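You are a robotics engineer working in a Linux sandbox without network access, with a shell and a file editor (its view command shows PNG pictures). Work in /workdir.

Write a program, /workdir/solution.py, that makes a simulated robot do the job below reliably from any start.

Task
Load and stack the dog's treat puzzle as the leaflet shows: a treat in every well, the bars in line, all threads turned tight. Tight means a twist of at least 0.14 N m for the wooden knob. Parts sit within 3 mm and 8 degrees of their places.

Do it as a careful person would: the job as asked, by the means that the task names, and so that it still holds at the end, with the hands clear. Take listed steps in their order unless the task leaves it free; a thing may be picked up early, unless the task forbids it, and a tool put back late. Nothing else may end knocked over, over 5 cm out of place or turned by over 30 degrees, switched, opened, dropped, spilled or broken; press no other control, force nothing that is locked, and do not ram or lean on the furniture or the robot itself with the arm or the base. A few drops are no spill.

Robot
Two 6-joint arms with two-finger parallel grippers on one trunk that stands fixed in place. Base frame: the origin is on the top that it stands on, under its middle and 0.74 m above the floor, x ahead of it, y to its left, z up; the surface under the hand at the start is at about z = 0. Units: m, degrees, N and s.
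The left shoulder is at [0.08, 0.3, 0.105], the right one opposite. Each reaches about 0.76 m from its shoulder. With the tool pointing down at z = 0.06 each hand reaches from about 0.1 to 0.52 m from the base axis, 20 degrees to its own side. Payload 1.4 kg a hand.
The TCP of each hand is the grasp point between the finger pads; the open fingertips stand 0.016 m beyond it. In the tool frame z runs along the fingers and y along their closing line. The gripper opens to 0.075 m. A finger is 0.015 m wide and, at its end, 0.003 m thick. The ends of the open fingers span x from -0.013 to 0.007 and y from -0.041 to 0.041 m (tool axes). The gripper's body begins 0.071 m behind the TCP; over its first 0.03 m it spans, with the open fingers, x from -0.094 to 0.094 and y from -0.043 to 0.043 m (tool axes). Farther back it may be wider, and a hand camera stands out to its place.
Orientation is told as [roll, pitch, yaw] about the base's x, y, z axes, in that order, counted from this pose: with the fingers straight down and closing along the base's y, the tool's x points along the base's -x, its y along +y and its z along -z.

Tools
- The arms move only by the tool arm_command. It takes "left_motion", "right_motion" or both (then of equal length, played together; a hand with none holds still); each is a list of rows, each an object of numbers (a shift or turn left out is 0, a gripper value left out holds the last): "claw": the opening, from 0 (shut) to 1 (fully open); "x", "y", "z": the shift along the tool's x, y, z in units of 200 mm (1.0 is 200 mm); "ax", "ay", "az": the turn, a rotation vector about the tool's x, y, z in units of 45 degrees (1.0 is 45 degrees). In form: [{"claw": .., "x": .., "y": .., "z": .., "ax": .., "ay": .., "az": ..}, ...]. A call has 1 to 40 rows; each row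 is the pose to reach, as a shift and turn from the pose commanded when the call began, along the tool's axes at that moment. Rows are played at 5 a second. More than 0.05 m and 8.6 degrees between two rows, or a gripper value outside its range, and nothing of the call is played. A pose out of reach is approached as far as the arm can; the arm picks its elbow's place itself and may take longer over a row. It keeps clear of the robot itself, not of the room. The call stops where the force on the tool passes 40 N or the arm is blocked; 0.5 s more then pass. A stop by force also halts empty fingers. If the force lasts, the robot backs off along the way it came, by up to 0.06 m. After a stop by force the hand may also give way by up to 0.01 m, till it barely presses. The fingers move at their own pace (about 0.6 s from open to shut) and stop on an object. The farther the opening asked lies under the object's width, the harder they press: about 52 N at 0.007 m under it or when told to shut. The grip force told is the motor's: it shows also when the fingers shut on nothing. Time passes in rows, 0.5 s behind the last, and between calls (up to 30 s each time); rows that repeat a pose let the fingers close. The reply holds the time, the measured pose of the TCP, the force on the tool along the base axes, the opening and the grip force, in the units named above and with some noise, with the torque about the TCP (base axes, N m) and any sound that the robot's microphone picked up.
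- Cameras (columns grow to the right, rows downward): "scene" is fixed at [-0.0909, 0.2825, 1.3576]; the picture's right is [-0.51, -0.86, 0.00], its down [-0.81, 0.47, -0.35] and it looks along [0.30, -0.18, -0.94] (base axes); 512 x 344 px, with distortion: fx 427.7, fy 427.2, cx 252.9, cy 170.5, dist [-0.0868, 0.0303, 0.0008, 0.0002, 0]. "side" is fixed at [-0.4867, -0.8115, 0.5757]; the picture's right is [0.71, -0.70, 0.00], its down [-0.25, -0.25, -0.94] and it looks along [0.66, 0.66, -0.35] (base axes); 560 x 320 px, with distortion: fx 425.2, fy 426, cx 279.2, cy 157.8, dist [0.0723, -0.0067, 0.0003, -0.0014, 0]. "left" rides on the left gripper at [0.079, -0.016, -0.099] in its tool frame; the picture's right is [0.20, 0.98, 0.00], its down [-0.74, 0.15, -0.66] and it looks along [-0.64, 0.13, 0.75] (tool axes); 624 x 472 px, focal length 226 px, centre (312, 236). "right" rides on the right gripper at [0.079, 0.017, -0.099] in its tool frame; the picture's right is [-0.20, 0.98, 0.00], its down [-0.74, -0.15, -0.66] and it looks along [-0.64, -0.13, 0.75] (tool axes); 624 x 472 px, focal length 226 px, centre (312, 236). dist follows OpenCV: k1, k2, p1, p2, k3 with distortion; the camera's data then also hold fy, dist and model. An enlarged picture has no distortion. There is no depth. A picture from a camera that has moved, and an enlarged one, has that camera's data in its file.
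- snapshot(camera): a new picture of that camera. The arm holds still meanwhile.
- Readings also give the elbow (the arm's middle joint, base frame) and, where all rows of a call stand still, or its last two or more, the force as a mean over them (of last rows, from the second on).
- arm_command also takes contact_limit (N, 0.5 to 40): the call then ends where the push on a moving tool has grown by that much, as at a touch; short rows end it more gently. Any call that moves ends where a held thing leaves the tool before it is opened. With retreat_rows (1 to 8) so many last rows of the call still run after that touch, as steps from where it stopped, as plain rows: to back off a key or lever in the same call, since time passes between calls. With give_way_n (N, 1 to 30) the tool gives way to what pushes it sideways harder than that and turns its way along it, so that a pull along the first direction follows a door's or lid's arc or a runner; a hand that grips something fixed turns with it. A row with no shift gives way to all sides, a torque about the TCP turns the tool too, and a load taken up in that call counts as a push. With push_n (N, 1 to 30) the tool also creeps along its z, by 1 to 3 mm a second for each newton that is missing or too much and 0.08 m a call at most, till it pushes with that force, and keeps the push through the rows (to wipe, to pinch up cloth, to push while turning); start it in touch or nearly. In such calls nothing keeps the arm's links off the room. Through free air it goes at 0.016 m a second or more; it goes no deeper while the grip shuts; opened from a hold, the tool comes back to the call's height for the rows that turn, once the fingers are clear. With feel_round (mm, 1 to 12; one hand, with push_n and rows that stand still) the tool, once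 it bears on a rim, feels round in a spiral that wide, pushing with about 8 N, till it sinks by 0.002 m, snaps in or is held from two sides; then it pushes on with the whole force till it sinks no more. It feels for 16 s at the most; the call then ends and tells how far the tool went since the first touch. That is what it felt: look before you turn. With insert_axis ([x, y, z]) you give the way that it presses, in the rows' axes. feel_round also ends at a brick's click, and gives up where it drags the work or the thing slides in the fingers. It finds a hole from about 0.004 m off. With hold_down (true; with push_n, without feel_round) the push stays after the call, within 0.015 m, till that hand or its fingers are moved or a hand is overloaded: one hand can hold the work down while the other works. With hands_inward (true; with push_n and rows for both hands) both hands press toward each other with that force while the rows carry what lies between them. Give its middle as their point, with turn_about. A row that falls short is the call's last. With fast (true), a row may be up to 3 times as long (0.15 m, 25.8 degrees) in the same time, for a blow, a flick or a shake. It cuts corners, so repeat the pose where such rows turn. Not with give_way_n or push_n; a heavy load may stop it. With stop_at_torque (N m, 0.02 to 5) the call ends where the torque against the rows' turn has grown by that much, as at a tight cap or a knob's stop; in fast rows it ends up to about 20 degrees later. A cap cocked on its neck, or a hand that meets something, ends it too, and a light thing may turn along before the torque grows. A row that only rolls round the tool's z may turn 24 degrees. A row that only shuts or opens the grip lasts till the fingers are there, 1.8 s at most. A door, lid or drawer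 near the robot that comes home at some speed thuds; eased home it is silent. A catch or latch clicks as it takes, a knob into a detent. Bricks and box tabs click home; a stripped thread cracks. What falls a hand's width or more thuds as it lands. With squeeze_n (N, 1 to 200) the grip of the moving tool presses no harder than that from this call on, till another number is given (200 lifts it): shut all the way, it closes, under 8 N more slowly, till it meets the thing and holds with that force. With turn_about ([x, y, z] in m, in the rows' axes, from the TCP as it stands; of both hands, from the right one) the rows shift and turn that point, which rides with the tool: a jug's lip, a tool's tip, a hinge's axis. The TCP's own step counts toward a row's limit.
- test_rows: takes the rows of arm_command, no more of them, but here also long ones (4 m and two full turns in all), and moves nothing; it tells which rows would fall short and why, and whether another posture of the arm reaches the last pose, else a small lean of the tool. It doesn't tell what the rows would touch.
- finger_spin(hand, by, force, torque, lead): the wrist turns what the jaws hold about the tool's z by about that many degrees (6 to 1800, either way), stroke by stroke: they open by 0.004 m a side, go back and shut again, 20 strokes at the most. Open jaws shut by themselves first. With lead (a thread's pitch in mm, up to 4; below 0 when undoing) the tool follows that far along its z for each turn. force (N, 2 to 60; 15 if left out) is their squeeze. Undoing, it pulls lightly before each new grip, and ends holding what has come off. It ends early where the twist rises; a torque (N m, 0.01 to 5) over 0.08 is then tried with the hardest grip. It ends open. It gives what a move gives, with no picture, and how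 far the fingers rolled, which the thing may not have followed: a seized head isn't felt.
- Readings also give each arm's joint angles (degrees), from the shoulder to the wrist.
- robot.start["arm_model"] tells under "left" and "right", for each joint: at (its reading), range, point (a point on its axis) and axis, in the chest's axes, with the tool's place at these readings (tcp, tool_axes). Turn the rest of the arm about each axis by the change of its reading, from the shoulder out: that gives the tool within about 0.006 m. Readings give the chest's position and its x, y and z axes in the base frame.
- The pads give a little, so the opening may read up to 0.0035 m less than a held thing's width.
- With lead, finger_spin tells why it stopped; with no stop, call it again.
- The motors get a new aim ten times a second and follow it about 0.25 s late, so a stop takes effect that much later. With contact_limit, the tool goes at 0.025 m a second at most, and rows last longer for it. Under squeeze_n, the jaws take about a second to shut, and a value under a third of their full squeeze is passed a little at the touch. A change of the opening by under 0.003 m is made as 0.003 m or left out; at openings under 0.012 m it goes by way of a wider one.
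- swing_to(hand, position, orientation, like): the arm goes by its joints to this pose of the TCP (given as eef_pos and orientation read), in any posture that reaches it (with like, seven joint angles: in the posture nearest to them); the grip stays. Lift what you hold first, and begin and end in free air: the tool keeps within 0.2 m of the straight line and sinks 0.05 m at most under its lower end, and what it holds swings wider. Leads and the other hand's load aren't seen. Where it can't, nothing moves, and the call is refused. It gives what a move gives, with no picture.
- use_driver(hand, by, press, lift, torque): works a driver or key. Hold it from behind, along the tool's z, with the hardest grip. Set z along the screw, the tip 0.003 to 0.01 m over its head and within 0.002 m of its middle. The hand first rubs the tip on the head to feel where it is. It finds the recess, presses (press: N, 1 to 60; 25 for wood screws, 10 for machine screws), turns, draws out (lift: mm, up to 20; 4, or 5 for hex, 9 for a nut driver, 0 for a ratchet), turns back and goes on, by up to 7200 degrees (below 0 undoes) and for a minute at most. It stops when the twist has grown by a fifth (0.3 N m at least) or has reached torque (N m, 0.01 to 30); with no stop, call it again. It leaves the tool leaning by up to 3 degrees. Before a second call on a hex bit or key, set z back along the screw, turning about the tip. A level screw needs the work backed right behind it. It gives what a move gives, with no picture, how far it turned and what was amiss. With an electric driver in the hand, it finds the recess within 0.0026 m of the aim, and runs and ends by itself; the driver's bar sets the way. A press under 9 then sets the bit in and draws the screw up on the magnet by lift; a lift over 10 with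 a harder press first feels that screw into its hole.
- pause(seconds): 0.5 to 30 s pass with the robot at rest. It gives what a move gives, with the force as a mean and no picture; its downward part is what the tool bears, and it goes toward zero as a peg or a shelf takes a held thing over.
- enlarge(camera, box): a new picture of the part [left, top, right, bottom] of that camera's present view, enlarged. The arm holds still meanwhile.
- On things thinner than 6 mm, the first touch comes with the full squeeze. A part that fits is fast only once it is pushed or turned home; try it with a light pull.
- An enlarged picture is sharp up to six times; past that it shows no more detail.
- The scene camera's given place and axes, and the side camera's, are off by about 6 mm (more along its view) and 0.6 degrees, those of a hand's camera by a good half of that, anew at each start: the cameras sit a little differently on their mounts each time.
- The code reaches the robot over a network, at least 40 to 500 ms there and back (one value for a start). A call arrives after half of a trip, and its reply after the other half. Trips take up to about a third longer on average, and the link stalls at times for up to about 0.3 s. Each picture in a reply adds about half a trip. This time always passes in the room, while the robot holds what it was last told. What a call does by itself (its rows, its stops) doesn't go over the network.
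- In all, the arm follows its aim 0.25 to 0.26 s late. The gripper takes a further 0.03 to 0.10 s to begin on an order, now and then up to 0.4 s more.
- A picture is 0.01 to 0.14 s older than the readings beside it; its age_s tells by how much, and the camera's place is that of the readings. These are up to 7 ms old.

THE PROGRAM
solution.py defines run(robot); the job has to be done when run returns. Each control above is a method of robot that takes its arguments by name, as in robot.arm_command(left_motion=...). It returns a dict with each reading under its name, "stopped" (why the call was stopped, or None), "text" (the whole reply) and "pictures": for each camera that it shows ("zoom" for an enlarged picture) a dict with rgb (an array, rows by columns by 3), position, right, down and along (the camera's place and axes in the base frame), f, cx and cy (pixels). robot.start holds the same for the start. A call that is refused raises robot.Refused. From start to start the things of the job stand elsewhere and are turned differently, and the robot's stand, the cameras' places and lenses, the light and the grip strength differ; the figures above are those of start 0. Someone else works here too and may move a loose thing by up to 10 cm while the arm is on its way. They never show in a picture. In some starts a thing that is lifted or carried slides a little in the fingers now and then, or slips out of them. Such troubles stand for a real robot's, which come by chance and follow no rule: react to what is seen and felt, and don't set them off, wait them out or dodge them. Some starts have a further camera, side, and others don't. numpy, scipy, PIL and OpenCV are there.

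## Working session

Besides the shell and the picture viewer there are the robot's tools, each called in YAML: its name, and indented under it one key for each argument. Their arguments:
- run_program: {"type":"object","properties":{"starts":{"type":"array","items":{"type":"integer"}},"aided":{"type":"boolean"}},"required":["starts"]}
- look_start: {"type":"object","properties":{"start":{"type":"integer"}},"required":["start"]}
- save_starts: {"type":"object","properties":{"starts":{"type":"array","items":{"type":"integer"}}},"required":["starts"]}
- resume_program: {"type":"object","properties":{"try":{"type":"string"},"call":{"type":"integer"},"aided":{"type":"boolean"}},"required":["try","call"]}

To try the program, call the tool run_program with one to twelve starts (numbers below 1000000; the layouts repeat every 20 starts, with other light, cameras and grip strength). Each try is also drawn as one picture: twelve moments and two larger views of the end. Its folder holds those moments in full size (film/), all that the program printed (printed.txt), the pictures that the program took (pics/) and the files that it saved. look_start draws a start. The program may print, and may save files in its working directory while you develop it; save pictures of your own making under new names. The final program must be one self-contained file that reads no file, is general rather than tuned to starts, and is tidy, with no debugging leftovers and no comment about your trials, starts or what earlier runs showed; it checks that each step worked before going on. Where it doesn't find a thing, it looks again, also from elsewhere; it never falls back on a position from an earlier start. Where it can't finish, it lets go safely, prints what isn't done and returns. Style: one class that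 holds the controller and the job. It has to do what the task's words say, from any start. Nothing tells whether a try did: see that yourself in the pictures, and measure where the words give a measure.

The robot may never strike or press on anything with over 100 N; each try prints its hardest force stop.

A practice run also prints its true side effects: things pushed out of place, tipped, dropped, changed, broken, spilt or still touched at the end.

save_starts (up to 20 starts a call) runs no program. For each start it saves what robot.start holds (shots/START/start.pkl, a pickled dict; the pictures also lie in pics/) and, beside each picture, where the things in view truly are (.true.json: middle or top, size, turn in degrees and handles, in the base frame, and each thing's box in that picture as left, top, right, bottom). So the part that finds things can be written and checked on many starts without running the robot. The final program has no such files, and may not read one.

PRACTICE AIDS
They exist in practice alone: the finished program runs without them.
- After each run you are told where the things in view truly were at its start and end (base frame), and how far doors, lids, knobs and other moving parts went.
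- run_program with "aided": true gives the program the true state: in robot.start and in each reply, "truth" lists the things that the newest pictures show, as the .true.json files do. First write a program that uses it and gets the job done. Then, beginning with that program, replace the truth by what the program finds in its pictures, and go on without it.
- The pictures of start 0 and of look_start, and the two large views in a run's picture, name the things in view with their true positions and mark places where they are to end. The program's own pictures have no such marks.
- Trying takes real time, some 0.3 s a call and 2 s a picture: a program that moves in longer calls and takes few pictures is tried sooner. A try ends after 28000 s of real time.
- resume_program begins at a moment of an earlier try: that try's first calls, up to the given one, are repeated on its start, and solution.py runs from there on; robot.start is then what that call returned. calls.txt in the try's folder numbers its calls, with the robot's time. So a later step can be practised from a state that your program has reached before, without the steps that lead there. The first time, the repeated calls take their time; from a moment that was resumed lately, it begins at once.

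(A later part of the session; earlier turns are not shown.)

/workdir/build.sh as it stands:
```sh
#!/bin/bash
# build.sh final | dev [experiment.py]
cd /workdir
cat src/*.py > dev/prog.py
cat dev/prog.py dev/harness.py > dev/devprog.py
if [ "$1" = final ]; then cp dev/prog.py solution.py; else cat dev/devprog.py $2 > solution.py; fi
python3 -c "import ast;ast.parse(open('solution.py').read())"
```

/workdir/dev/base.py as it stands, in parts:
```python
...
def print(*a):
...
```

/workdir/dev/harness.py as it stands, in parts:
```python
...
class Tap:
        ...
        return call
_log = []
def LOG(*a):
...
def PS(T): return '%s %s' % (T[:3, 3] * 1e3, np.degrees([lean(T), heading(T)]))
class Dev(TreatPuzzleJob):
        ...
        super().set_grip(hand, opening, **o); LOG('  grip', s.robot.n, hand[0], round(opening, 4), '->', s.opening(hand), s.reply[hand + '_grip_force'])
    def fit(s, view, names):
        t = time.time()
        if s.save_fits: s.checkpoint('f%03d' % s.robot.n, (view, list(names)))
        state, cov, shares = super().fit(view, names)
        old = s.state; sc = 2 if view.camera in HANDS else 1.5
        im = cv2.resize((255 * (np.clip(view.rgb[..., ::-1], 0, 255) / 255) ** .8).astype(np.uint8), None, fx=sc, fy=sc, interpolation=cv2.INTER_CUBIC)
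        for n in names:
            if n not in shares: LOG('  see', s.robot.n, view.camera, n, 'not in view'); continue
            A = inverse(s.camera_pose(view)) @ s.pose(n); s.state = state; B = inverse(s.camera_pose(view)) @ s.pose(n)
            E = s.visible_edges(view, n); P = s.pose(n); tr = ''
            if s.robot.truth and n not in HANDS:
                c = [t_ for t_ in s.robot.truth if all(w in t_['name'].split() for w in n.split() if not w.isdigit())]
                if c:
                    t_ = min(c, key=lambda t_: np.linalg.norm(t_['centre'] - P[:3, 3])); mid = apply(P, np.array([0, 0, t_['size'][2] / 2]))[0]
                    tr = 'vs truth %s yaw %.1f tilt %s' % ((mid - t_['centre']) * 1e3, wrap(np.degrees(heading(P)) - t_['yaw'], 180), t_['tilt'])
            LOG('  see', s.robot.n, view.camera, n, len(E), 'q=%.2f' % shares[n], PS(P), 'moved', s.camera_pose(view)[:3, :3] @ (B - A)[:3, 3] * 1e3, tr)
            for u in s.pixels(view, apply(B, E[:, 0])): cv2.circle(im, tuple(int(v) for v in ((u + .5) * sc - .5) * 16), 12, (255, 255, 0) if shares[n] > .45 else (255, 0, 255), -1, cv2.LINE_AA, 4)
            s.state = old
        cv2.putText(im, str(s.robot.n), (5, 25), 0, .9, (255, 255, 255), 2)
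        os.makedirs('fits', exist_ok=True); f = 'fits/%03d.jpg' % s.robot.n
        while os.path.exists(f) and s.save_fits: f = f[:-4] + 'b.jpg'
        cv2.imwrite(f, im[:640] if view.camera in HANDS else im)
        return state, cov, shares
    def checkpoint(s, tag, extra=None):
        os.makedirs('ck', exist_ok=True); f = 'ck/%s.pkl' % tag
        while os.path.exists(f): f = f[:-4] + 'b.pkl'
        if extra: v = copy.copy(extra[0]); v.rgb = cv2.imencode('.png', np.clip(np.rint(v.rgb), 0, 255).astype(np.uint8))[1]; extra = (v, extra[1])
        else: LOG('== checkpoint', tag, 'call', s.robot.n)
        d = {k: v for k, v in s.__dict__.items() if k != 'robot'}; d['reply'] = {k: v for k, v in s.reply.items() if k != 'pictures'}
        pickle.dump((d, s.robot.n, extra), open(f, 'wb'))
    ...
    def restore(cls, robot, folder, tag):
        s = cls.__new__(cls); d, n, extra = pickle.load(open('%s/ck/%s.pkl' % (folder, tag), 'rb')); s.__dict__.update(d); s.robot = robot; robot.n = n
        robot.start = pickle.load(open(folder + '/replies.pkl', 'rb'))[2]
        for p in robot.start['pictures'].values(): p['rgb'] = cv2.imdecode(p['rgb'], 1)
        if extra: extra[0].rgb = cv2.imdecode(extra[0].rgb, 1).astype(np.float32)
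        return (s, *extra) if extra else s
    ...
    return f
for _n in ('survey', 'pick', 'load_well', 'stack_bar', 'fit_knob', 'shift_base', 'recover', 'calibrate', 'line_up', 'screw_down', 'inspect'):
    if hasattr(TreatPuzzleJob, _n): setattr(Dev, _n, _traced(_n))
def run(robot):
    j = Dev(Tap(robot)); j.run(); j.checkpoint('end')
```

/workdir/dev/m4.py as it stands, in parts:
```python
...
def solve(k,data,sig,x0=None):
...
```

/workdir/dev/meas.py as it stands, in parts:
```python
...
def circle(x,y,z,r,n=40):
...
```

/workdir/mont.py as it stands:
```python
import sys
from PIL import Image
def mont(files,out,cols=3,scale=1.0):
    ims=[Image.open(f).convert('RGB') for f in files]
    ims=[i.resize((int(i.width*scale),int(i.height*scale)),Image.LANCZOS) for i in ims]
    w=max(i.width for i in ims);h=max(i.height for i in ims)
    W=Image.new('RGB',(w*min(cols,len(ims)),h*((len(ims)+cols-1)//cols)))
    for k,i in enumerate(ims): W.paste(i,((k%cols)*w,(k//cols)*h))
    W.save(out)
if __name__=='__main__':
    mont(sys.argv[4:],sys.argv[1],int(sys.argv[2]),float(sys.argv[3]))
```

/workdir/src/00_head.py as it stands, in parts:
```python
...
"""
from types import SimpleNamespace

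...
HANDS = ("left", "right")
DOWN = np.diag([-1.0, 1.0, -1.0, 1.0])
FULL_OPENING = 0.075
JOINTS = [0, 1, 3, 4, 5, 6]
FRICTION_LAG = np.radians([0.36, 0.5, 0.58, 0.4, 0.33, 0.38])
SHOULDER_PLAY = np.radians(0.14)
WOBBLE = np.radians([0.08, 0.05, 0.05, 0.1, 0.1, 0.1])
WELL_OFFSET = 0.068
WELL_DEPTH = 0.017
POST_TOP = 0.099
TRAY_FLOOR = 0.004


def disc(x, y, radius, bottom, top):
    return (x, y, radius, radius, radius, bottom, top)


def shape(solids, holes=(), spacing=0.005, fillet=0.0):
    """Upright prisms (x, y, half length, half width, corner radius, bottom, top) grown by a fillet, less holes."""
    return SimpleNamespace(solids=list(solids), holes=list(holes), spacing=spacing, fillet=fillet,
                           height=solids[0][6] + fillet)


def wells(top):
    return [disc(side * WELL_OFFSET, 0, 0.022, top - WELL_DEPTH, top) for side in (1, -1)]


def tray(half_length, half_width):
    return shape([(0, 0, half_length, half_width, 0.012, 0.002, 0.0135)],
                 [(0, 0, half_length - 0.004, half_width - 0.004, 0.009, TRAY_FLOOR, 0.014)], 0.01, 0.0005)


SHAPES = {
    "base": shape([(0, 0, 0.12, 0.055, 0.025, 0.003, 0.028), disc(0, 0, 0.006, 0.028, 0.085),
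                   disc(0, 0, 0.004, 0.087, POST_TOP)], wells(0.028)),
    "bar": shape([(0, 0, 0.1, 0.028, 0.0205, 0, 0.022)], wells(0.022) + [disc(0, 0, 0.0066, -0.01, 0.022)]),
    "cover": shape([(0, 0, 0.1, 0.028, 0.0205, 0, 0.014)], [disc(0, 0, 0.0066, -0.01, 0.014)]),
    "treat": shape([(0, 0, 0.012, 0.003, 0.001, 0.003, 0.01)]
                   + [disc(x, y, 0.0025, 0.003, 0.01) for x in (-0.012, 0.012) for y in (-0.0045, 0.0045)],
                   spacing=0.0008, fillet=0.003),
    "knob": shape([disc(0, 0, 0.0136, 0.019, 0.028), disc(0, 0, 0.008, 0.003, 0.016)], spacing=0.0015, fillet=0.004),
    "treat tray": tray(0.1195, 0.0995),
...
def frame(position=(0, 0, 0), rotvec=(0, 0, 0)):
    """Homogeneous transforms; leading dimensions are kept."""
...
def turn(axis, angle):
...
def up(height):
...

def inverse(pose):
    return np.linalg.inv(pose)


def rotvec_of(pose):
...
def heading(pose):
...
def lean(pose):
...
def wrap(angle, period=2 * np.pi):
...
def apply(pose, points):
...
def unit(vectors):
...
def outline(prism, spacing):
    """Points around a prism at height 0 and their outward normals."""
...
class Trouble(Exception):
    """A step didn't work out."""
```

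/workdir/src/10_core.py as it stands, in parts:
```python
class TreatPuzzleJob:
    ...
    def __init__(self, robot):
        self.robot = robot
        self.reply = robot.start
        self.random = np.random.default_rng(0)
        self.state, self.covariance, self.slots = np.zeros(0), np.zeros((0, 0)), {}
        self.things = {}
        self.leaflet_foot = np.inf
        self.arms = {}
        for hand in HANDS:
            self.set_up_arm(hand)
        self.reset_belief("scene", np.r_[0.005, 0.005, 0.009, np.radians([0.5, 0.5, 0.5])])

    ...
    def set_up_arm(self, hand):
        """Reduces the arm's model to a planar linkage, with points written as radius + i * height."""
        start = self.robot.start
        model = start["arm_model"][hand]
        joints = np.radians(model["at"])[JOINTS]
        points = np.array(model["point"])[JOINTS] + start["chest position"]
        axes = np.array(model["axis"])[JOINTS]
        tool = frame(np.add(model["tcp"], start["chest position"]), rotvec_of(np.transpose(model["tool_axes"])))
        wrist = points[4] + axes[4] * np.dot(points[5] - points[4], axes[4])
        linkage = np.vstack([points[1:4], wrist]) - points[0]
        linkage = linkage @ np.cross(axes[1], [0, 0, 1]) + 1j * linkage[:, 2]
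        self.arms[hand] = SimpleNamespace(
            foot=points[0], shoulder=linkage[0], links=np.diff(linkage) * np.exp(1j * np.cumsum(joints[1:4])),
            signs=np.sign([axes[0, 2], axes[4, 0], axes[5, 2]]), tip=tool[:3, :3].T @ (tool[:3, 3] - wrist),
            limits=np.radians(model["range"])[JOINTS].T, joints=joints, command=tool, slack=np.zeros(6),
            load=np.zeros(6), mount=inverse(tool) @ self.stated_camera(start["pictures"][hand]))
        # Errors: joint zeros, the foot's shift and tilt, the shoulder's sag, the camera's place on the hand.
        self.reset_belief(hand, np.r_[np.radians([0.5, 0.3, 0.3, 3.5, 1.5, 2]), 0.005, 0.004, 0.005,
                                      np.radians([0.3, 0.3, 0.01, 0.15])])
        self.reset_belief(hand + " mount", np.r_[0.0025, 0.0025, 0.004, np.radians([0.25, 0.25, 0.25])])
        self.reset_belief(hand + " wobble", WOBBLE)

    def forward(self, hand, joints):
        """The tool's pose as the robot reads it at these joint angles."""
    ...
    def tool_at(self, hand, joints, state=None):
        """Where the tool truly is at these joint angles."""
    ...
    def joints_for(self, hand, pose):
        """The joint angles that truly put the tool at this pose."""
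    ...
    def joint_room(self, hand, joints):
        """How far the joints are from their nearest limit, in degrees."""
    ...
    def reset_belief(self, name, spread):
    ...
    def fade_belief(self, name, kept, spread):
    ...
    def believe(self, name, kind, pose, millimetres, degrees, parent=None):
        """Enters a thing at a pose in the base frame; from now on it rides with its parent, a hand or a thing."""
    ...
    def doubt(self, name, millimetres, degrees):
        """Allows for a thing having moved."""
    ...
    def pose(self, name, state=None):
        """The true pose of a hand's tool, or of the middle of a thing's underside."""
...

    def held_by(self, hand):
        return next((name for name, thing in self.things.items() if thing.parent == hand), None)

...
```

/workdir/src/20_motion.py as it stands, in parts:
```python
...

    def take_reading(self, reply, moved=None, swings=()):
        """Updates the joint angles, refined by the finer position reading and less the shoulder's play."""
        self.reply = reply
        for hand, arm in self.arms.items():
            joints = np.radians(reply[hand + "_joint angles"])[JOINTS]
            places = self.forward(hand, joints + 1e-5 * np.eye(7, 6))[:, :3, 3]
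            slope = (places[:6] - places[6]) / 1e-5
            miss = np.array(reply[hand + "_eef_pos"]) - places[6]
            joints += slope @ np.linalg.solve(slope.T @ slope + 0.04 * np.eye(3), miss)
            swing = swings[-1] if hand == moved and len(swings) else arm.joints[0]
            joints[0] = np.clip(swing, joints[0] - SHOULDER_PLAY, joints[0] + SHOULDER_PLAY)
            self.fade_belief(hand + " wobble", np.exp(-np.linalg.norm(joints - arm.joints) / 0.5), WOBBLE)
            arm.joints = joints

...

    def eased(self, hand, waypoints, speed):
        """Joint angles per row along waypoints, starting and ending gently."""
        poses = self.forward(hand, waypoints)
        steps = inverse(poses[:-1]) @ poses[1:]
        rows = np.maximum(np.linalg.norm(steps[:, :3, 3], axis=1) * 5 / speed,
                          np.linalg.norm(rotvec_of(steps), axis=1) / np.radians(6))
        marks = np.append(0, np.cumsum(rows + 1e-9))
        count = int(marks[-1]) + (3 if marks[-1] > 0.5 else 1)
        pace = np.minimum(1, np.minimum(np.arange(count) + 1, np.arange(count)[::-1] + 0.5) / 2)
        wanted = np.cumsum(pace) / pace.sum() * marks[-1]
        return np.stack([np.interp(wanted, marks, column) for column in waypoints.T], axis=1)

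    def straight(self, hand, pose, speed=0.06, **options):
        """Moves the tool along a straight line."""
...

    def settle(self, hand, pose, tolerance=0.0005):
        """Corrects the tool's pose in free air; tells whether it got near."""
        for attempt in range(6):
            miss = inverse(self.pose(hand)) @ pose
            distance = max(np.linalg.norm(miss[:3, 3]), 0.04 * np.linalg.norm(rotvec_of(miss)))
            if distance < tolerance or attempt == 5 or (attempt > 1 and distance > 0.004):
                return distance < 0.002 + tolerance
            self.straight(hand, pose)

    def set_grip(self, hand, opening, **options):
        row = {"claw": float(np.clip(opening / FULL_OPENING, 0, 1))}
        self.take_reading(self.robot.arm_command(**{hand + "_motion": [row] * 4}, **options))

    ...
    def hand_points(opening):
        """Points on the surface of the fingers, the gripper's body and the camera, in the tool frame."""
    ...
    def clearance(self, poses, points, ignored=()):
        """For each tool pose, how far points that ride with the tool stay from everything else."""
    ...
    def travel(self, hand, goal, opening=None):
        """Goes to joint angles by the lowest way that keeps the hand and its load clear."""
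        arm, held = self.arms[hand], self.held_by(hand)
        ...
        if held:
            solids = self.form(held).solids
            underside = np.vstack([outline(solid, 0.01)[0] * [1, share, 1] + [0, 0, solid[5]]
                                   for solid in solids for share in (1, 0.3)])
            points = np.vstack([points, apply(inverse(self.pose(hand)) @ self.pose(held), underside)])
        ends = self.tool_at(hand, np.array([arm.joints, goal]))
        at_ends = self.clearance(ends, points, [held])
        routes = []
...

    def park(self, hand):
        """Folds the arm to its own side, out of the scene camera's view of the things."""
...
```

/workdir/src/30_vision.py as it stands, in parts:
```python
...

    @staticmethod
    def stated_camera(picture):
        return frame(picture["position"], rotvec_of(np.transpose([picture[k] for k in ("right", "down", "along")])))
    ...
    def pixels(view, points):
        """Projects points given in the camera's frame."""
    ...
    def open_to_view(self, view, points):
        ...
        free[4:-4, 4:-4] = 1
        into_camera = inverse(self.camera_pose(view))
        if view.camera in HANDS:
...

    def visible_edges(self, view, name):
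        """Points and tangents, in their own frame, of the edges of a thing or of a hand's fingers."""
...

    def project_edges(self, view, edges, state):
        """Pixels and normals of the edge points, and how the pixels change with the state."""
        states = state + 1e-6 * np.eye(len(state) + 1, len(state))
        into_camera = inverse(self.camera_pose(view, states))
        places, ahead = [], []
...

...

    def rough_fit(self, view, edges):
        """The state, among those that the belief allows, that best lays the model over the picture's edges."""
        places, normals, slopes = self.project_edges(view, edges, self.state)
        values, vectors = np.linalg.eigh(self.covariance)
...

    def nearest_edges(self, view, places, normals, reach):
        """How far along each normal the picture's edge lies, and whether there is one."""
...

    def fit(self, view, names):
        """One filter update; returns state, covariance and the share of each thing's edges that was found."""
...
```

```bash
cd /workdir && python3 - <<'EOF'
p='src/00_head.py'; s=open(p).read()
s=s.replace("FRICTION_LAG = np.radians([0.36, 0.5, 0.58, 0.4, 0.33, 0.38])","FRICTION_LAG = np.radians([0.38, 0.55, 0.52, 0.38, 0.32, 0.38])")
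s=s.replace('''[(0, 0, 0.012, 0.003, 0.001, 0.003, 0.01)]
                   + [disc(x, y, 0.0025, 0.003, 0.01) for x in (-0.012, 0.012) for y in (-0.0045, 0.0045)],''','''[(0, 0, 0.012, 0.0026, 0.001, 0.003, 0.01)]
                   + [disc(x, y, 0.0025, 0.003, 0.01) for x in (-0.0119, 0.0119) for y in (-0.0043, 0.0043)],''')
s=s.replace('''shape([disc(0, 0, 0.0136, 0.019, 0.028), disc(0, 0, 0.008, 0.003, 0.016)], spacing=0.0015, fillet=0.004)''','''shape([disc(0, 0, 0.0145, 0.018, 0.0285), disc(0, 0, 0.009, 0.0022, 0.016)], spacing=0.0015, fillet=0.003)''')
s=s.replace('''TRAY_FLOOR = 0.004
''','''TRAY_FLOOR = 0.004
FINGERTIP = np.array([0.003, 0, 0.016])

# The leaflet's steps: what goes on what, how far along its length and how far above its underside.
Seat = namedtuple("Seat", "part support along height")
SEATS = [Seat("beige treat", "base", WELL_OFFSET, 0.028 - WELL_DEPTH),
         Seat("beige treat", "base", -WELL_OFFSET, 0.028 - WELL_DEPTH),
         Seat("blue bar", "base", 0, 0.028),
         Seat("brown treat", "blue bar", WELL_OFFSET, 0.022 - WELL_DEPTH),
         Seat("brown treat", "blue bar", -WELL_OFFSET, 0.022 - WELL_DEPTH),
         Seat("yellow bar", "base", 0, 0.05),
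         Seat("green treat", "yellow bar", WELL_OFFSET, 0.022 - WELL_DEPTH),
         Seat("green treat", "yellow bar", -WELL_OFFSET, 0.022 - WELL_DEPTH),
         Seat("red bar", "base", 0, 0.072),
         Seat("knob", "base", 0, 0.086)]

# How each kind of thing is taken: the fingertips' height above its underside, its width there, the openings to
# come with, the tool's tilts about the closing line (best first), the squeeze, and the height to look from.
Grip = namedtuple("Grip", "tip width openings tilts force hover")
GRIPS = {"treat": Grip(0.0045, 0.0115, (0.03, 0.024), (20, 15, 25, 10, 30, 35), 20, 0.03),
         "bar": Grip(0.005, 0.056, (0.072,), (10, 0, 20, 30), 200, 0.035),
         "cover": Grip(0.0035, 0.056, (0.072,), (10, 0, 20, 30), 200, 0.035),
         "knob": Grip(0.007, 0.035, (0.055, 0.046), (0,), 30, 0.04),
         "base": Grip(0.042, 0.012, (0.04,), (10, 0, 20, 30), 200, 0.07)}
''')
s=s.replace("from types import","from collections import namedtuple\nfrom types import")
open(p,'w').write(s)

p='src/10_core.py'; s=open(p).read()
s=s.replace('''        self.arms = {}
''','''        self.arms = {}
        self.seated = {}
        self.mounts = {"scene": self.stated_camera("scene")}
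''')
s=s.replace('''command=tool, slack=np.zeros(6),
            load=np.zeros(6), mount=inverse(tool) @ self.stated_camera(start["pictures"][hand]))
''','''command=tool, load=np.zeros(6))
        self.mounts[hand] = inverse(tool) @ self.stated_camera(hand)
''')
s=s.replace("np.radians([0.3, 0.3, 0.01, 0.15])","np.radians([0.3, 0.5, 0.01, 0.15])")
s=s.replace('''    def held_by(self''','''    def corners(self, name):
        """Points around the bottom and top of a thing, in its own frame."""
        form = self.form(name)
        rings = [(outline(solid, 0.01), height) for solid in form.solids
                 for height in (solid[5] - form.fillet, solid[6] + form.fillet)]
        return np.vstack([points + form.fillet * normals + [0, 0, height] for (points, normals), height in rings])

    def held_by(self''')
open(p,'w').write(s)

p='src/20_motion.py'; s=open(p).read()
a=s.index('    def take_reading'); b=s.index('    def eased')
s=s[:a]+'''    def take_reading(self, reply, swung=None, way=0):
        """Updates the joint angles, refined by the finer position reading and less the shoulder's play."""
        self.reply = reply
        for hand, arm in self.arms.items():
            joints = np.radians(reply[hand + "_joint angles"])[JOINTS]
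            places = self.forward(hand, joints + 1e-5 * np.eye(7, 6))[:, :3, 3]
            slope = (places[:6] - places[6]) / 1e-5
            miss = np.array(reply[hand + "_eef_pos"]) - places[6]
            joints += slope @ np.linalg.solve(slope.T @ slope + 0.04 * np.eye(3), miss)
            joints[0] += np.clip(-way if hand == swung else arm.joints[0] - joints[0], -SHOULDER_PLAY, SHOULDER_PLAY)
            self.fade_belief(hand + " wobble", np.exp(-np.linalg.norm(joints - arm.joints) / 0.5), WOBBLE)
            arm.joints = joints

    def follow(self, hand, path, opening=None, touching=False, **options):
        """Plays a row per set of joint angles, each joint led by the lag that its friction causes."""
        arm = self.arms[hand]
        for first in range(0, len(path), 39):
            part = path[first:first + 39]
            commands, previous, ways = [], arm.joints, np.zeros(6)
            for joints in part:
                moving = np.abs(joints - previous) > np.radians(0.1)
                ways = np.where(moving, np.sign(joints - previous), ways)
                previous = np.where(moving, joints, previous)
                commands.append(joints + ways * FRICTION_LAG + arm.load)
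            commands = np.clip(commands + commands[-1:], arm.limits[0] + 0.01, arm.limits[1] - 0.01)
            poses = self.forward(hand, commands)
            steps = inverse(arm.command) @ poses
            rows = [dict(zip(("x", "y", "z", "ax", "ay", "az"), row))
                    for row in np.c_[steps[:, :3, 3] / 0.2, rotvec_of(steps) / np.radians(45)].tolist()]
            if opening is not None:
                rows[0]["claw"] = min(opening / FULL_OPENING, 1.0)
            swung = hand if np.ptp(np.append(part[:, 0], arm.joints[0])) > 3 * SHOULDER_PLAY else None
            self.take_reading(self.robot.arm_command(**{hand + "_motion": rows}, **options), swung, ways[0])
            if self.reply["stopped"] or any("out of reach" in key for key in self.reply):
                self.lose_command(hand)
                return False
            arm.command = poses[-1]
            if not touching:
                arm.load += 0.35 * np.abs(ways) * (commands[-1] - arm.joints - ways * FRICTION_LAG - arm.load)
        return True

    def lose_command(self, hand):
        """After a call that ended on its own, the robot aims at about where it stands."""
        arm = self.arms[hand]
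        arm.command, arm.load = self.forward(hand, arm.joints), np.zeros(6)

'''+s[b:]
a=s.index('    def settle'); b=s.index('    def set_grip')
s=s[:a]+'''    def settle(self, hand, pose, tolerance=0.0007):
        """Corrects the tool's pose in free air. The large joints move in jerks, so the wrist does the last bit."""
        arm = self.arms[hand]
        for _ in range(7):
            places = self.tool_at(hand, arm.joints + 1e-5 * np.eye(7, 6))[:, :3, 3]
            miss, step = pose[:3, 3] - places[6], self.joints_for(hand, pose) - arm.joints
            if abs(miss[2]) > 2 * tolerance or np.abs(step).max() > np.radians(1.5):
                step[np.abs(step) < min(np.radians(0.2), 0.7 * np.abs(step[1:3]).max())] = 0
            elif np.linalg.norm(miss[:2]) > tolerance:
                step = np.r_[0, 0, 0, np.linalg.solve((places[3:5] - places[6])[:, :2].T / 1e-5, miss[:2]), 0]
            else:
                break
            if np.linalg.norm(miss) > 0.012 or not self.follow(hand, arm.joints[None] + step):
                break

'''+s[b:]
s=s.replace('''            solids = self.form(held).solids
            underside = np.vstack([outline(solid, 0.01)[0] * [1, share, 1] + [0, 0, solid[5]]
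                                   for solid in solids for share in (1, 0.3)])
            points = np.vstack([points, apply(inverse(self.pose(hand)) @ self.pose(held), underside)])
''','''            load = np.vstack([self.corners(held), self.corners(held) * [1, 0.3, 1]])
            points = np.vstack([points, apply(inverse(self.pose(hand)) @ self.pose(held), load)])
''')
open(p,'w').write(s)

p='src/30_vision.py'; s=open(p).read()
a=s.index('    @staticmethod\n    def stated_camera'); b=s.index('    @staticmethod\n    def pixels')
s=s[:a]+'''    def stated_camera(self, camera):
        picture = self.robot.start["pictures"][camera]
        return frame(picture["position"], rotvec_of(np.transpose([picture[k] for k in ("right", "down", "along")])))

    def camera_pose(self, camera, state=None):
        state = self.state if state is None else state
        error = state[..., self.slots[camera + " mount"]]
        carrier = self.pose(camera if camera in HANDS else None, state)
        return carrier @ self.mounts[camera] @ frame(error[..., :3], error[..., 3:])

    def view(self, camera, points, margin):
        """A new picture, enlarged so that it shows the points and a margin around them."""
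        whole = self.robot.start["pictures"][camera]
        local = apply(inverse(self.camera_pose(camera)), np.array(points, float))
        local[:, 2] = np.maximum(local[:, 2], 0.03)
        local = np.vstack([local + [margin, margin, 0], local - [margin, margin, 0]])
        lens = np.array([[whole["f"], 0, whole["cx"]], [0, whole["f"], whole["cy"]], [0, 0, 1.0]])
        spots = cv2.projectPoints(local, np.zeros(3), np.zeros(3), lens, np.array(whole.get("dist", [0] * 5), float))[0]
        size = np.array(whole["rgb"].shape[1::-1])
        spots = np.clip(spots[:, 0], 0, size)
        half = size / 2 * max((np.ptp(spots, axis=0) / size).max(), 1 / 3 if camera in HANDS else 1 / 6)
        middle = np.clip((spots.min(axis=0) + spots.max(axis=0)) / 2, half, size - half)
        box = np.rint(np.r_[middle - half, middle + half]).astype(int).tolist()
        picture = self.robot.enlarge(camera=camera, box=box)["pictures"]["zoom"]
        rgb = cv2.GaussianBlur(np.asarray(picture["rgb"], np.float32), (0, 0), 0.8)
        return SimpleNamespace(camera=camera, rgb=rgb, focal=picture["f"], size=np.array(rgb.shape[1::-1]),
                               centre=np.array([picture["cx"], picture["cy"]]) - 0.5)

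'''+s[b:]
s=s.replace("self.camera_pose(view)","self.camera_pose(view.camera)").replace("self.camera_pose(view, states)","self.camera_pose(view.camera, states)")
a=s.index('    def project_edges'); b=s.index('    @staticmethod\n    def edge_maps')
s=s[:a]+'''    def project_edges(self, view, name, edges, state):
        """Pixels and normals of the edge points, and how the pixels change with the state."""
        states = state + 1e-6 * np.eye(len(state) + 1, len(state))
        relative = inverse(self.camera_pose(view.camera, states)) @ self.pose(name, states)
        places = self.pixels(view, apply(relative, edges[:, 0]))
        ahead = self.pixels(view, apply(relative[-1], edges[:, 0] + 1e-4 * edges[:, 1]))
        normals = unit(ahead - places[-1])[:, ::-1] * [1, -1]
        return places[-1], normals, np.moveaxis(places[:-1] - places[-1], 0, -1) / 1e-6

'''+s[b:]
s=s.replace("def rough_fit(self, view, edges):","def rough_fit(self, view, name, edges):").replace("self.project_edges(view, edges, self.state)","self.project_edges(view, name, edges, self.state)")
a=s.index('    def fit(self')
s=s[:a]+'''    def fit(self, view, name):
        """One filter update: the share of the thing's edges that was found, the new state and its covariance."""
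        before = self.state
        edges = self.visible_edges(view, name)
        if len(edges) > 20:
            self.state = self.rough_fit(view, name, edges)
            edges = self.visible_edges(view, name)
        state, self.state = self.state, before
        if len(edges) <= 20:
            return 0, before, self.covariance
        scale = view.focal / (inverse(self.camera_pose(view.camera)) @ self.pose(name))[2, 3]
        noise = np.hypot(0.4, 0.00018 * scale)
        for reach in noise * np.array([8, 6, 4, 4, 4]):
            places, normals, slopes = self.project_edges(view, name, edges, state)
            gaps, found = self.nearest_edges(view, places, normals, reach)
            slopes = np.einsum("pi,pis->ps", normals, slopes)
            wanted, misses = gaps + slopes @ (state - before), gaps / 2
            for _ in range(3):
                weights = found * min(1, 30 / len(edges)) / noise ** 2 / (1 + (3 * misses / reach) ** 2) ** 2
                information = slopes.T @ (weights[:, None] * slopes)
                covariance = np.linalg.solve(np.eye(len(state)) + self.covariance @ information, self.covariance)
                state = before + covariance @ slopes.T @ (weights * wanted)
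                misses = wanted - slopes @ (state - before)
        gaps, found = self.nearest_edges(view, *self.project_edges(view, name, edges, state)[:2], 8 * noise)
        return np.mean(found & (np.abs(gaps) < 2.3 * noise)), state, (covariance + covariance.T) / 2

    def measure(self, view, name):
        """Updates the belief from a picture if the thing is recognised in it."""
        share, state, covariance = self.fit(view, name)
        if share > 0.5:
            self.state, self.covariance = state, covariance
        return share > 0.5

    def look(self, camera, names, margin=0.012):
        """Takes a picture of the things and measures them; returns those that were recognised."""
        points = np.vstack([apply(self.pose(name), self.corners(name)) for name in names])
        view = self.view(camera, points, margin)
        return [name for name in names if self.measure(view, name)]

'''
open(p,'w').write(s)
p='src/10_core.py'; s=open(p).read()
s=s.replace('self.reset_belief("scene", ','self.reset_belief("scene mount", ')
open(p,'w').write(s)
EOF
cat > src/50_plan.py <<'EOF'
    # ---- Planning ----

    def seat_pose(self, seat):
        return self.pose(seat.support) @ frame([seat.along, 0, seat.height])

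    def misfit(self, name, goal):
        """How far a thing is from a pose: sideways, in height, and in turn (a half turn makes no difference)."""
        offset = inverse(goal) @ self.pose(name)
        return np.linalg.norm(offset[:2, 3]), offset[2, 3], np.degrees(abs(wrap(heading(offset), np.pi)))

    @staticmethod
    def grasps(kind):
        """Tool poses in a thing's frame, by tilt and by side."""
        grip = GRIPS[kind]
        tip = FINGERTIP * [kind != "knob", 1, 1]
        return HALF_TURNS @ up(grip.tip) @ turn("y", -np.radians(grip.tilts))[:, None] @ DOWN @ frame(-tip)

    @staticmethod
    def drop_of(kind, seat):
        """From how high above its seat a thing is lowered."""
        return WELL_DEPTH + 0.01 if kind == "treat" else POST_TOP + 0.006 - seat.height

    def reach(self, hand, poses, rise):
        """The joints' least room, in degrees, at tool poses and a little way above them."""
        return np.min([self.joint_room(hand, self.joints_for(hand, up(h) @ poses)) for h in (0, rise)], axis=0)

    def space(self, poses, opening, rise, ignored):
        """The open hand's least clearance on its way down to tool poses."""
        way = up(np.linspace(0.003, rise, 6)) @ poses[..., None, :, :]
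        return self.clearance(way, self.hand_points(opening), ignored).min(axis=-1)

    def ease(self, hand, poses, opening, rise, ignored):
        """Rates tool poses: below 0 they can't be taken, at 1 they leave room to spare."""
        space = self.space(poses, opening, rise, ignored)
        return np.minimum(np.minimum((self.reach(hand, poses, rise) - 1.5) / 5, (space - 0.0005) / 0.003), 1)

    def choose_grasp(self, name, goal, drop):
        """The easiest way to take a thing and set it down at a pose: ease, hand, grasp and opening."""
        kind = self.things[name].kind
        grip, grasps, choices = GRIPS[kind], self.grasps(kind), []
        for hand in HANDS:
            setting = self.ease(hand, goal @ grasps, grip.width + 0.005, drop, [name]).max(axis=1, keepdims=True)
            poses = self.pose(name) @ grasps
            rolls = np.abs(self.joints_for(hand, poses)[..., 5])
            for opening in grip.openings:
                ease = np.minimum(self.ease(hand, poses, opening, grip.hover, [name]), setting)
                ease += opening - grip.openings[0] - 0.02 * rolls - 0.02 * np.arange(len(grasps))[:, None]
                choices.append((ease.max(), hand, grasps.reshape(-1, 4, 4)[ease.argmax()], opening))
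        return max(choices, key=lambda choice: choice[0])

    def vantage(self, hand, point, distances):
        """Joint angles from which the hand's camera looks down on a point as steeply as it can."""
        offset = point - self.arms[hand].foot
        leans = np.radians(np.arange(0, 45, 5))[:, None, None]
        rays = np.sin(leans + 0.45) * [-1, 0, 0] + np.cos(leans + 0.45) * [0, 0, 1]
        poses = (frame(point, [0, 0, np.arctan2(offset[1], offset[0])])
                 @ frame(rays * np.array(distances)[:, None], leans * [0, -1, 0])
                 @ DOWN @ frame(-self.mounts[hand][:3, 3])).reshape(-1, 4, 4)
        joints = self.joints_for(hand, poses)
        clear = self.clearance(poses, self.hand_points(FULL_OPENING))
        return joints[np.argmax(np.minimum(np.minimum(self.joint_room(hand, joints) / 4, clear / 0.02), 1))]

EOF
cat > src/60_actions.py <<'EOF'
    # ---- Handling things ----

    def look_from_above(self, hand, names, margin=0.012):
        """Takes the hand's camera over the first of the things; returns those that it recognises."""
        point = self.pose(names[0])[:3, 3]
        small = self.things[names[0]].kind in ("treat", "knob")
        self.use(hand)
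        self.travel(hand, self.vantage(hand, point, (0.17, 0.19, 0.21) if small else (0.26, 0.24, 0.22)), FULL_OPENING)
        return self.look(hand, names, margin)

    def use(self, hand):
        """Gets the other arm out of the way."""
        self.park(HANDS[hand == "left"])

    def move(self, hand, pose, speed=0.06, **options):
        if not self.straight(hand, pose, speed, **options):
            raise Trouble(f"the {hand} arm was stopped ({self.reply['stopped']})")

    def pick(self, name, goal, drop):
        """Grips a thing in a way that suits its goal; returns the hand."""
        kind = self.things[name].kind
        grip = GRIPS[kind]
        for _ in range(3):
            ease, hand, grasp, opening = self.choose_grasp(name, goal, drop)
            if ease < -0.4:
                raise Trouble(f"no grasp suits the {name}")
            self.use(hand)
            self.travel(hand, self.joints_for(hand, up(grip.hover) @ self.pose(name) @ grasp), opening)
            self.doubt(name, [2, 2, 0], [0, 0, 3])
            if not self.look(hand, [name]):
                raise Trouble(f"the {name} isn't where it was")
            offset = inverse(self.pose(name)) @ self.pose(hand) @ inverse(grasp)
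            if np.linalg.norm(offset[:2, 3]) < 0.008 and abs(heading(offset)) < 0.2:
                break
        target = self.pose(name) @ grasp
        self.move(hand, up(grip.hover - 0.01) @ target)
        self.settle(hand, up(grip.hover - 0.01) @ target, 0.002)
        self.move(hand, target, 0.04)
        self.settle(hand, target, 0.0008)
        offset = self.pose(hand)[:3, 3] - target[:3, 3]
        if np.linalg.norm(offset) > 0.004:
            raise Trouble(f"the fingers don't get down around the {name}")
        closing = self.pose(hand)[:3, 1]
        centred = frame(closing * (offset @ closing)) @ self.pose(name)
        self.believe(name, kind, centred, [1, 0.4, 0.7], [2, 2, 1.5], hand)
        self.set_grip(hand, 0, squeeze_n=grip.force)
        self.check_hold(hand, name)
        return hand

    def check_hold(self, hand, name):
        if self.opening(hand) < GRIPS[self.things[name].kind].width - 0.007:
            raise Trouble(f"the {name} isn't in the fingers")

    def release(self, hand, name, goal, support, rise):
        """Lets go of a thing that rests on the level of its goal, and draws the hand up."""
        kind = self.things[name].kind
        offset = inverse(goal) @ self.pose(name)
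        resting = goal @ frame(offset[:3, 3] * [1, 1, 0], [0, 0, heading(offset)])
        self.set_grip(hand, self.opening(hand) + (0.006 if kind == "treat" else 0.016))
        self.believe(name, kind, resting, [1, 1, 0.3], [0.3, 0.3, 3], support)
        self.arms[hand].load[:] = 0
        self.move(hand, up(rise) @ self.pose(hand))

    def place(self, hand, name, seat):
        """Carries a held thing over its seat, measures both there, and lowers it."""
        kind = self.things[name].kind
        grip, drop = GRIPS[kind], self.drop_of(kind, seat)

        def hold():
            return inverse(self.pose(name)) @ self.pose(hand)

        def target(height, aside=0.0):
            return up(height) @ self.seat_pose(seat) @ side @ frame([0, aside, 0]) @ hold()

        poses = self.seat_pose(seat) @ HALF_TURNS @ hold()
        rolls = np.abs(self.joints_for(hand, poses)[:, 5])
        side = HALF_TURNS[np.argmax(self.ease(hand, poses, grip.width + 0.005, drop, [name]) - 0.02 * rolls)]
        self.move(hand, up(0.025) @ self.pose(hand))
        self.check_hold(hand, name)
        self.look(hand, [name])
        self.travel(hand, self.joints_for(hand, target(drop + 0.004)))
        self.check_hold(hand, name)
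        self.doubt(name, [1, 0.1, 1], [0.5, 2, 0.5])
        self.doubt("base", [0.5, 0.5, 0], [0, 0, 0.3])
        seen = self.look(hand, list(dict.fromkeys([seat.support, "base", name])))
        if name not in seen or seat.support not in seen:
            raise Trouble(f"the {name} can't be lined up with the {seat.support}")
        if kind == "treat":
            self.look(hand, [name])
        self.settle(hand, target(drop - 0.002))
        if kind == "treat":
            self.move(hand, target(0.003), 0.04)
            self.settle(hand, target(0.003))
            self.move(hand, target(-0.003), 0.02, touching=True)
            self.doubt(name, [1, 0.1, 1], [0.5, 2, 0.5])
            self.look(hand, [name])
        elif kind == "knob":
            return
        else:
            self.move(hand, target(drop - 0.016), 0.02, touching=True)
            self.move(hand, target(-0.002), 0.04, touching=True)
        if self.misfit(name, self.seat_pose(seat))[1] > 0.004:
            raise Trouble(f"the {name} doesn't go down into its place")
        self.release(hand, name, self.seat_pose(seat), seat.support, drop)
        self.look(hand, [name])
        self.look_from_above(hand, [name, seat.support])

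EOF
cat > src/70_job.py <<'EOF'
    # ---- The job ----

    def calibrate(self):
        """Finds where each hand and its camera truly are, from the fingers and from things seen in the survey."""
        for hand, names in (("left", ["blue bar", "yellow bar", "red bar"]), ("right", ["treat tray", "knob"])):
            tips = apply(self.pose(hand), np.vstack([self.visible_edges(None, hand)[:, 0]]))
            self.measure(self.view(hand, tips, 0.01), hand)
            self.look_from_above(hand, ["base"], 0.05)
            self.look_from_above(hand, names, 0.03)

    def fill(self, seat):
        names = [name for name in self.things if name.startswith(seat.part) and name not in self.seated.values()]
        goal, drop = self.seat_pose(seat), self.drop_of(self.things[names[0]].kind, seat)
        name = max(names, key=lambda name: self.choose_grasp(name, goal, drop)[0])
        self.place(self.pick(name, goal, drop), name, seat)
        self.seated[seat] = name

    def run(self):
        self.survey()
        self.calibrate()
        for seat in SEATS:
            self.fill(seat)

EOF
sed -i 's/^def inverse(pose):/HALF_TURNS = turn("z", np.array([0, np.pi]))\n\n\ndef inverse(pose):/' src/00_head.py
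python3 - <<'EOF'
p='/workdir/dev/harness.py'; s=open(p).read()
a=s.index('    def fit(s, view'); b=s.index('    def checkpoint')
s=s[:a]+'''    def view(s, camera, points, margin):
        v = super().view(camera, points, margin); v.n = s.robot.n; return v
    def truth_of(s, n):
        P = s.pose(n); c = [t for t in s.robot.truth or [] if all(w in t['name'].split() for w in n.split() if not w.isdigit())]
        if not c or s.things[n].parent in HANDS and 0: return ''
        t = min(c, key=lambda t: np.linalg.norm(t['centre'] - P[:3, 3])); mid = apply(P, np.array([0, 0, t['size'][2] / 2]))[0]
        return 'vs truth %s yaw %.1f tilt %s' % ((mid - t['centre']) * 1e3, wrap(np.degrees(heading(P)) - t['yaw'], 180), t['tilt'])
    def fit(s, view, n):
        if s.save_fits: s.checkpoint('f%03d' % s.robot.n, (view, n))
        share, state, cov = super().fit(view, n)
        old = s.state; C = view.camera
        if _ims.get('v') is not view: _ims['v'] = view; _ims['im'] = (255 * (np.clip(view.rgb[..., ::-1], 0, 255) / 255) ** .8).astype(np.uint8).copy()
        im = _ims['im']
        A = inverse(s.camera_pose(C)) @ s.pose(n); s.state = state; B = inverse(s.camera_pose(C)) @ s.pose(n)
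        E = s.visible_edges(view, n)
        LOG('  see', s.robot.n, C[0], n, len(E), 'q=%.2f' % share, PS(s.pose(n)), 'moved', s.camera_pose(C)[:3, :3] @ (B - A)[:3, 3] * 1e3, '' if n in HANDS else s.truth_of(n))
        for u in s.pixels(view, apply(B, E[:, 0])): cv2.circle(im, tuple(int(v) for v in u * 16), 10, (255, 255, 0) if share > .5 else (255, 0, 255), -1, cv2.LINE_AA, 4)
        s.state = old
        cv2.putText(im, str(s.robot.n), (5, 25), 0, .9, (255, 255, 255), 2)
        os.makedirs('fits', exist_ok=True); cv2.imwrite('fits/%03d.jpg' % s.robot.n, im)
        return share, state, cov
    def fill(s, seat):
        s.checkpoint('s%d' % SEATS.index(seat)); super().fill(seat)
    def choose_grasp(s, name, *a):
        r = super().choose_grasp(name, *a); LOG('  grasp', name, 'ease %.2f' % r[0], r[1], 'tilt %.0f' % (180 - np.degrees(lean(r[2]))), r[3]); return r
    if not hasattr(TreatPuzzleJob, 'survey'):
      def survey(j):
        for h in HANDS: j.park(h)
        j.robot.snapshot(camera='scene'); truth = j.robot.truth; T = {t['name']: t for t in truth}
        for y in (-0.36, -0.12, 0.12, 0.38): j.view('scene', [[0.33, y, 0]], 0.2)
        def put(n, kind, t, dy=0): j.believe(n, kind, frame(np.r_[np.array(t['centre'][:2])+np.random.normal(0,.002,2), t['foot_top_z'][0]], [0, 0, np.radians(t['yaw']+dy)]), [6, 6, .2], [.1, .1, 1.5])
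        put('base', 'base', T['treat puzzle base']); put('blue bar', 'bar', T['blue treat bar']); put('yellow bar', 'bar', T['yellow treat bar']); put('red bar', 'cover', T['red cover bar'])
        put('knob', 'knob', T['wooden knob']); put('treat tray', 'treat tray', T['dog treat tray'], 90); put('parts tray', 'parts tray', T['puzzle parts tray'], 90)
        tr = []
        for i, t in enumerate(truth):
            if t['name'].endswith('dog treat'): tr.append(t['name'].split()[0] + ' treat %d' % i); put(tr[-1], 'treat', t)
        j.look('scene', ['base'], .03); j.look('scene', ['treat tray', 'knob'] + tr, .02); j.look('scene', ['blue bar', 'yellow bar', 'red bar', 'parts tray'], .02)
'''+s[b:]
s=s.replace("_log = []","_log = []; _ims = {}")
s=s.replace("('survey', 'pick', 'load_well', 'stack_bar', 'fit_knob',","('survey', 'pick', 'place', 'release', 'fit_knob',")
s=s.replace("        d = {k: v for k, v in s.__dict__.items() if k != 'robot'};","        d = {k: v for k, v in s.__dict__.items() if k != 'robot'}; d['seated'] = {tuple(k): v for k, v in s.seated.items()};")
s=s.replace("s.robot = robot; robot.n = n","s.robot = robot; robot.n = n; s.seated = {Seat(*k): v for k, v in s.seated.items()}")
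s=s.replace("j = Dev(Tap(robot)); j.run(); j.checkpoint('end')","""j = Dev(Tap(robot))
    try: j.run()
    except Exception: LOG(traceback.format_exc()); print('EXC', traceback.format_exc()[-300:])
    j.checkpoint('end')""")
open(p,'w').write(s)
EOF
./build.sh dev
```

```text
(no output)
```

run_program:
  starts: [8]
  aided: true

```text
start 8: the program ran to its end; ended at 54 s after 31 calls; force stops 0; side effects: dp treat0a is still touched; picture: runs/009_start8/film.png
truly, at the start (base frame, m): treat puzzle base middle [0.227, 0.084, 0.049], turned -1.0 degrees; beige dog treat middle [0.343, -0.171, 0.011], turned -122.0 degrees; beige dog treat middle [0.305, -0.343, 0.007], turned 146.0 degrees; blue treat bar middle [0.28, 0.33, 0.015], turned -90.0 degrees; brown dog treat middle [0.3, -0.241, 0.011], turned 88.0 degrees; brown dog treat middle [0.245, -0.248, 0.011], turned 16.0 degrees; yellow treat bar middle [0.365, 0.33, 0.015], turned -90.0 degrees; green dog treat middle [0.248, -0.179, 0.011], turned -95.0 degrees; green dog treat middle [0.194, -0.245, 0.011], turned -60.0 degrees; red cover bar middle [0.195, 0.33, 0.011], turned -90.0 degrees; wooden knob middle [0.352, -0.225, 0.02], turned 90.0 degrees; puzzle parts tray middle [0.28, 0.33, 0.007], turned -90.0 degrees; dog treat tray middle [0.27, -0.225, 0.007], turned -90.0 degrees; leaflet middle [0.541, 0.034, 0.133], turned -90.0 degrees
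truly, at the end (base frame, m): treat puzzle base middle [0.227, 0.084, 0.049], turned -1.0 degrees; beige dog treat middle [0.292, 0.08, 0.045], turned 179.0 degrees; beige dog treat middle [0.305, -0.343, 0.007], turned 146.0 degrees; blue treat bar middle [0.28, 0.33, 0.015], turned -90.0 degrees; brown dog treat middle [0.3, -0.241, 0.011], turned 88.0 degrees; brown dog treat middle [0.245, -0.248, 0.011], turned 15.0 degrees; yellow treat bar middle [0.365, 0.33, 0.015], turned -90.0 degrees; green dog treat middle [0.248, -0.179, 0.011], turned -95.0 degrees; red cover bar middle [0.195, 0.33, 0.011], turned -90.0 degrees; wooden knob middle [0.352, -0.225, 0.02], turned 90.0 degrees; puzzle parts tray middle [0.28, 0.33, 0.007], turned -90.0 degrees; leaflet middle [0.541, 0.034, 0.133], turned -90.0 degrees; dog treat tray middle [0.27, -0.225, 0.007], turned -90.0 degrees; fondue board middle [0.2, 0.04, -0.368], turned -90.0 degrees
EXC   try: return getattr(TreatPuzzleJob, name)(s, *a, **k)
                ~~~~~~~~~~~~~~~~~~~~~~~~~~~~~^^^^^^^^^^^^
  File "solution.py", line 807, in place
    raise Trouble(f"the {name} can't be lined up with the {seat.support}")
<run_path>.Trouble: the beige treat 1 can't be lined up with the base
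```

```bash
cd /workdir && cut -c1-170 runs/009_start8/log.txt | sed 's/  */ /g' | sed -n 14,62p; python3 mont.py view/m.png 3 0.75 $(ls runs/009_start8/fits/* | tail -6)
```

```text
 see 10 s red bar 110 q=0.90 [193.6 330.9 4. ] [ 0. -89.9] moved [-1.1 1.5 -0.5] vs truth [-1.4 0.9 -0. ] yaw 0.1 tilt 0
 see 10 s parts tray 110 q=0.47 [276.9 331.9 -0. ] [ 0. -0.1] moved [-4.2 2.1 -0.6] vs truth [-3.1 1.9 -0. ] yaw 89.9 tilt 0
> calibrate @ 10 t 7.3
 see 11 l left 86 q=1.00 [132.3 459.1 154.4] [ 172.3 -115.5] moved [ 0.4 0.2 -4.7] 
 mv 12 l 22 [218.4 121.1 135.6] err [-0.9 -3.2 -1.2] [-1.1 0.5 0.1] F [-2.4, 2.3, -1.8] op 0.075
 see 13 l base 303 q=0.93 [226.1 84.8 0. ] [ 0. -1.1] moved [ 6.9 -22. 3.5] vs truth [-1. 0.8 0.5] yaw -0.1 tilt 0
 mv 14 l 12 [244.7 342.3 139.6] err [0.4 0.9 0.1] [ 0.3 0.1 -0.1] F [3.1, -0.7, 2.5] op 0.075
 see 15 l blue bar 206 q=0.99 [279. 330.4 4. ] [ 0. -90.] moved [-4.7 2. -2.3] vs truth [-1. 0.4 -0. ] yaw 0.0 tilt 0
 see 15 l yellow bar 166 q=0.99 [364.1 330.4 4. ] [ 0. -90.] moved [-0.1 0.1 0. ] vs truth [-0.9 0.4 0. ] yaw -0.0 tilt 0
 see 15 l red bar 100 q=1.00 [193.8 330.2 3.9] [ 0. -89.9] moved [ 0.1 -0.2 -0.4] vs truth [-1.2 0.2 -0.1] yaw 0.1 tilt 0
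 see 16 r right 86 q=0.98 [ 134.7 -460.5 157.7] [171.7 115.1] moved [ 0.7 -5.3 -3.1] 
 mv 17 l 13 [151.1 443.2 151.6] err [ 0.2 -0.1 0.6] [0.3 0.3 0.2] F [2.0, -0.1, 1.0] op 0.075
 mv 18 r 25 [223. 36.5 131.4] err [-2.2 -0.3 1.7] [0.2 0.6 0.1] F [-2.3, -3.7, -2.2] op 0.075
 see 19 r base 311 q=0.91 [225.9 83.9 0.1] [ 0. -1.1] moved [-6.6 6.6 3.4] vs truth [-1.1 -0.1 0.6] yaw -0.1 tilt 0
 mv 20 r 12 [ 243.6 -253.2 134.7] err [-0.7 0.9 -1.3] [-0.1 -0. 0.3] F [2.3, 0.9, 1.1] op 0.075
 see 21 r treat tray 79 q=0.86 [ 269.3 -226.4 0. ] [ 0. -0.1] moved [-3.2 -0.8 -0.2] vs truth [-0.7 -1.4 0. ] yaw 89.9 tilt 0
 see 21 r knob 68 q=0.71 [ 350.9 -226.1 3.9] [ 0. 90.] moved [ 0. -0.2 -0.2] vs truth [-1.1 -1.1 -0.1] yaw 0.0 tilt 0
== checkpoint s0 call 21
 grasp beige treat 1 ease 0.99 right tilt 20 0.03
 grasp beige treat 2 ease 0.68 right tilt 10 0.024
> pick beige treat 1 @ 21 t 35.6
 grasp beige treat 1 ease 0.99 right tilt 20 0.03
 mv 22 r 10 [ 340.4 -174.4 54.5] err [-0.6 -2. -0.2] [-0.1 0.1 -0.1] F [-0.2, -0.1, 1.4] op 0.0297
 see 23 r beige treat 1 80 q=0.85 [ 343.3 -171. 4. ] [ 0. -121.7] moved [ 1.6 1.3 -0. ] vs truth [ 0.3 0. -0.5] yaw 0.3 tilt 0
 mv 24 r 3 [ 341.9 -173.3 44.5] err [ 0.1 -1. -0.9] [-0.1 0.1 -0.3] F [0.4, 0.4, 1.9] op 0.0297
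 mv 25 r 5 [ 341.9 -173.3 24.5] err [ 0.1 -1.5 -1.3] [-0.2 -0. 0.1] F [0.2, -0.3, 1.9] op 0.0297
 mv 26 r 1 [ 341.9 -173.3 23.4] err [ 0.4 -0.4 -0.1] [-0.2 -0. -0.1] F [0.0, -0.1, 0.8] op 0.0297
 grip 27 r 0 -> 0.0163 16.5
> place right beige treat 1 @ 27 t 47.4
 mv 28 r 5 [ 343.4 -172.3 48.4] err [0.6 0.4 0.3] [ 0. -0.1 0. ] F [-2.2, -0.2, -2.6] op 0.0163
 see 29 r beige treat 1 41 q=0.81 [ 345.4 -169.3 28.6] [ 1.2 -122. ] moved [-0.2 0.1 -0.9] vs truth [ 1.3 1.5 -0.9] yaw -0.0 tilt 0
 mv 30 r 15 [291.4 82.7 62.2] err [-1.5 -2.2 -2.8] [-0.4 0.2 -0.1] F [0.4, 1.0, 1.0] op 0.0163
 see 31 r base 126 q=0.87 [225.8 84.5 0.1] [ 0. -1.1] moved [0.4 1.7 0.5] vs truth [-1.1 0.5 0.6] yaw -0.1 tilt 0
 see 31 r beige treat 1 19 q=0.00 [291.9 79.3 38.6] [ 0.7 178.9] moved [0. 0. 0.] vs truth [-0. 0.4 0.1] yaw -0.1 tilt 2
> TROUBLE in place the beige treat 1 can't be lined up with the base
Traceback (most recent call last):
 File "solution.py", line 949, in run
 try: j.run()
 ~~~~~^^
 File "solution.py", line 849, in run
 self.fill(seat)
 ~~~~~~~~~^^^^^^
 File "solution.py", line 910, in fill
 s.checkpoint('s%d' % SEATS.index(seat)); super().fill(seat)
 ~~~~~~~~~~~~^^^^^^
 File "solution.py", line 842, in fill
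 self.place(self.pick(name, goal, drop), name, seat)
 ~~~~~~~~~~^^^^^^^^^^^^^^^^^^^^^^^^^^^^^^^^^^^^^^^^^
 File "solution.py", line 942, in f
```

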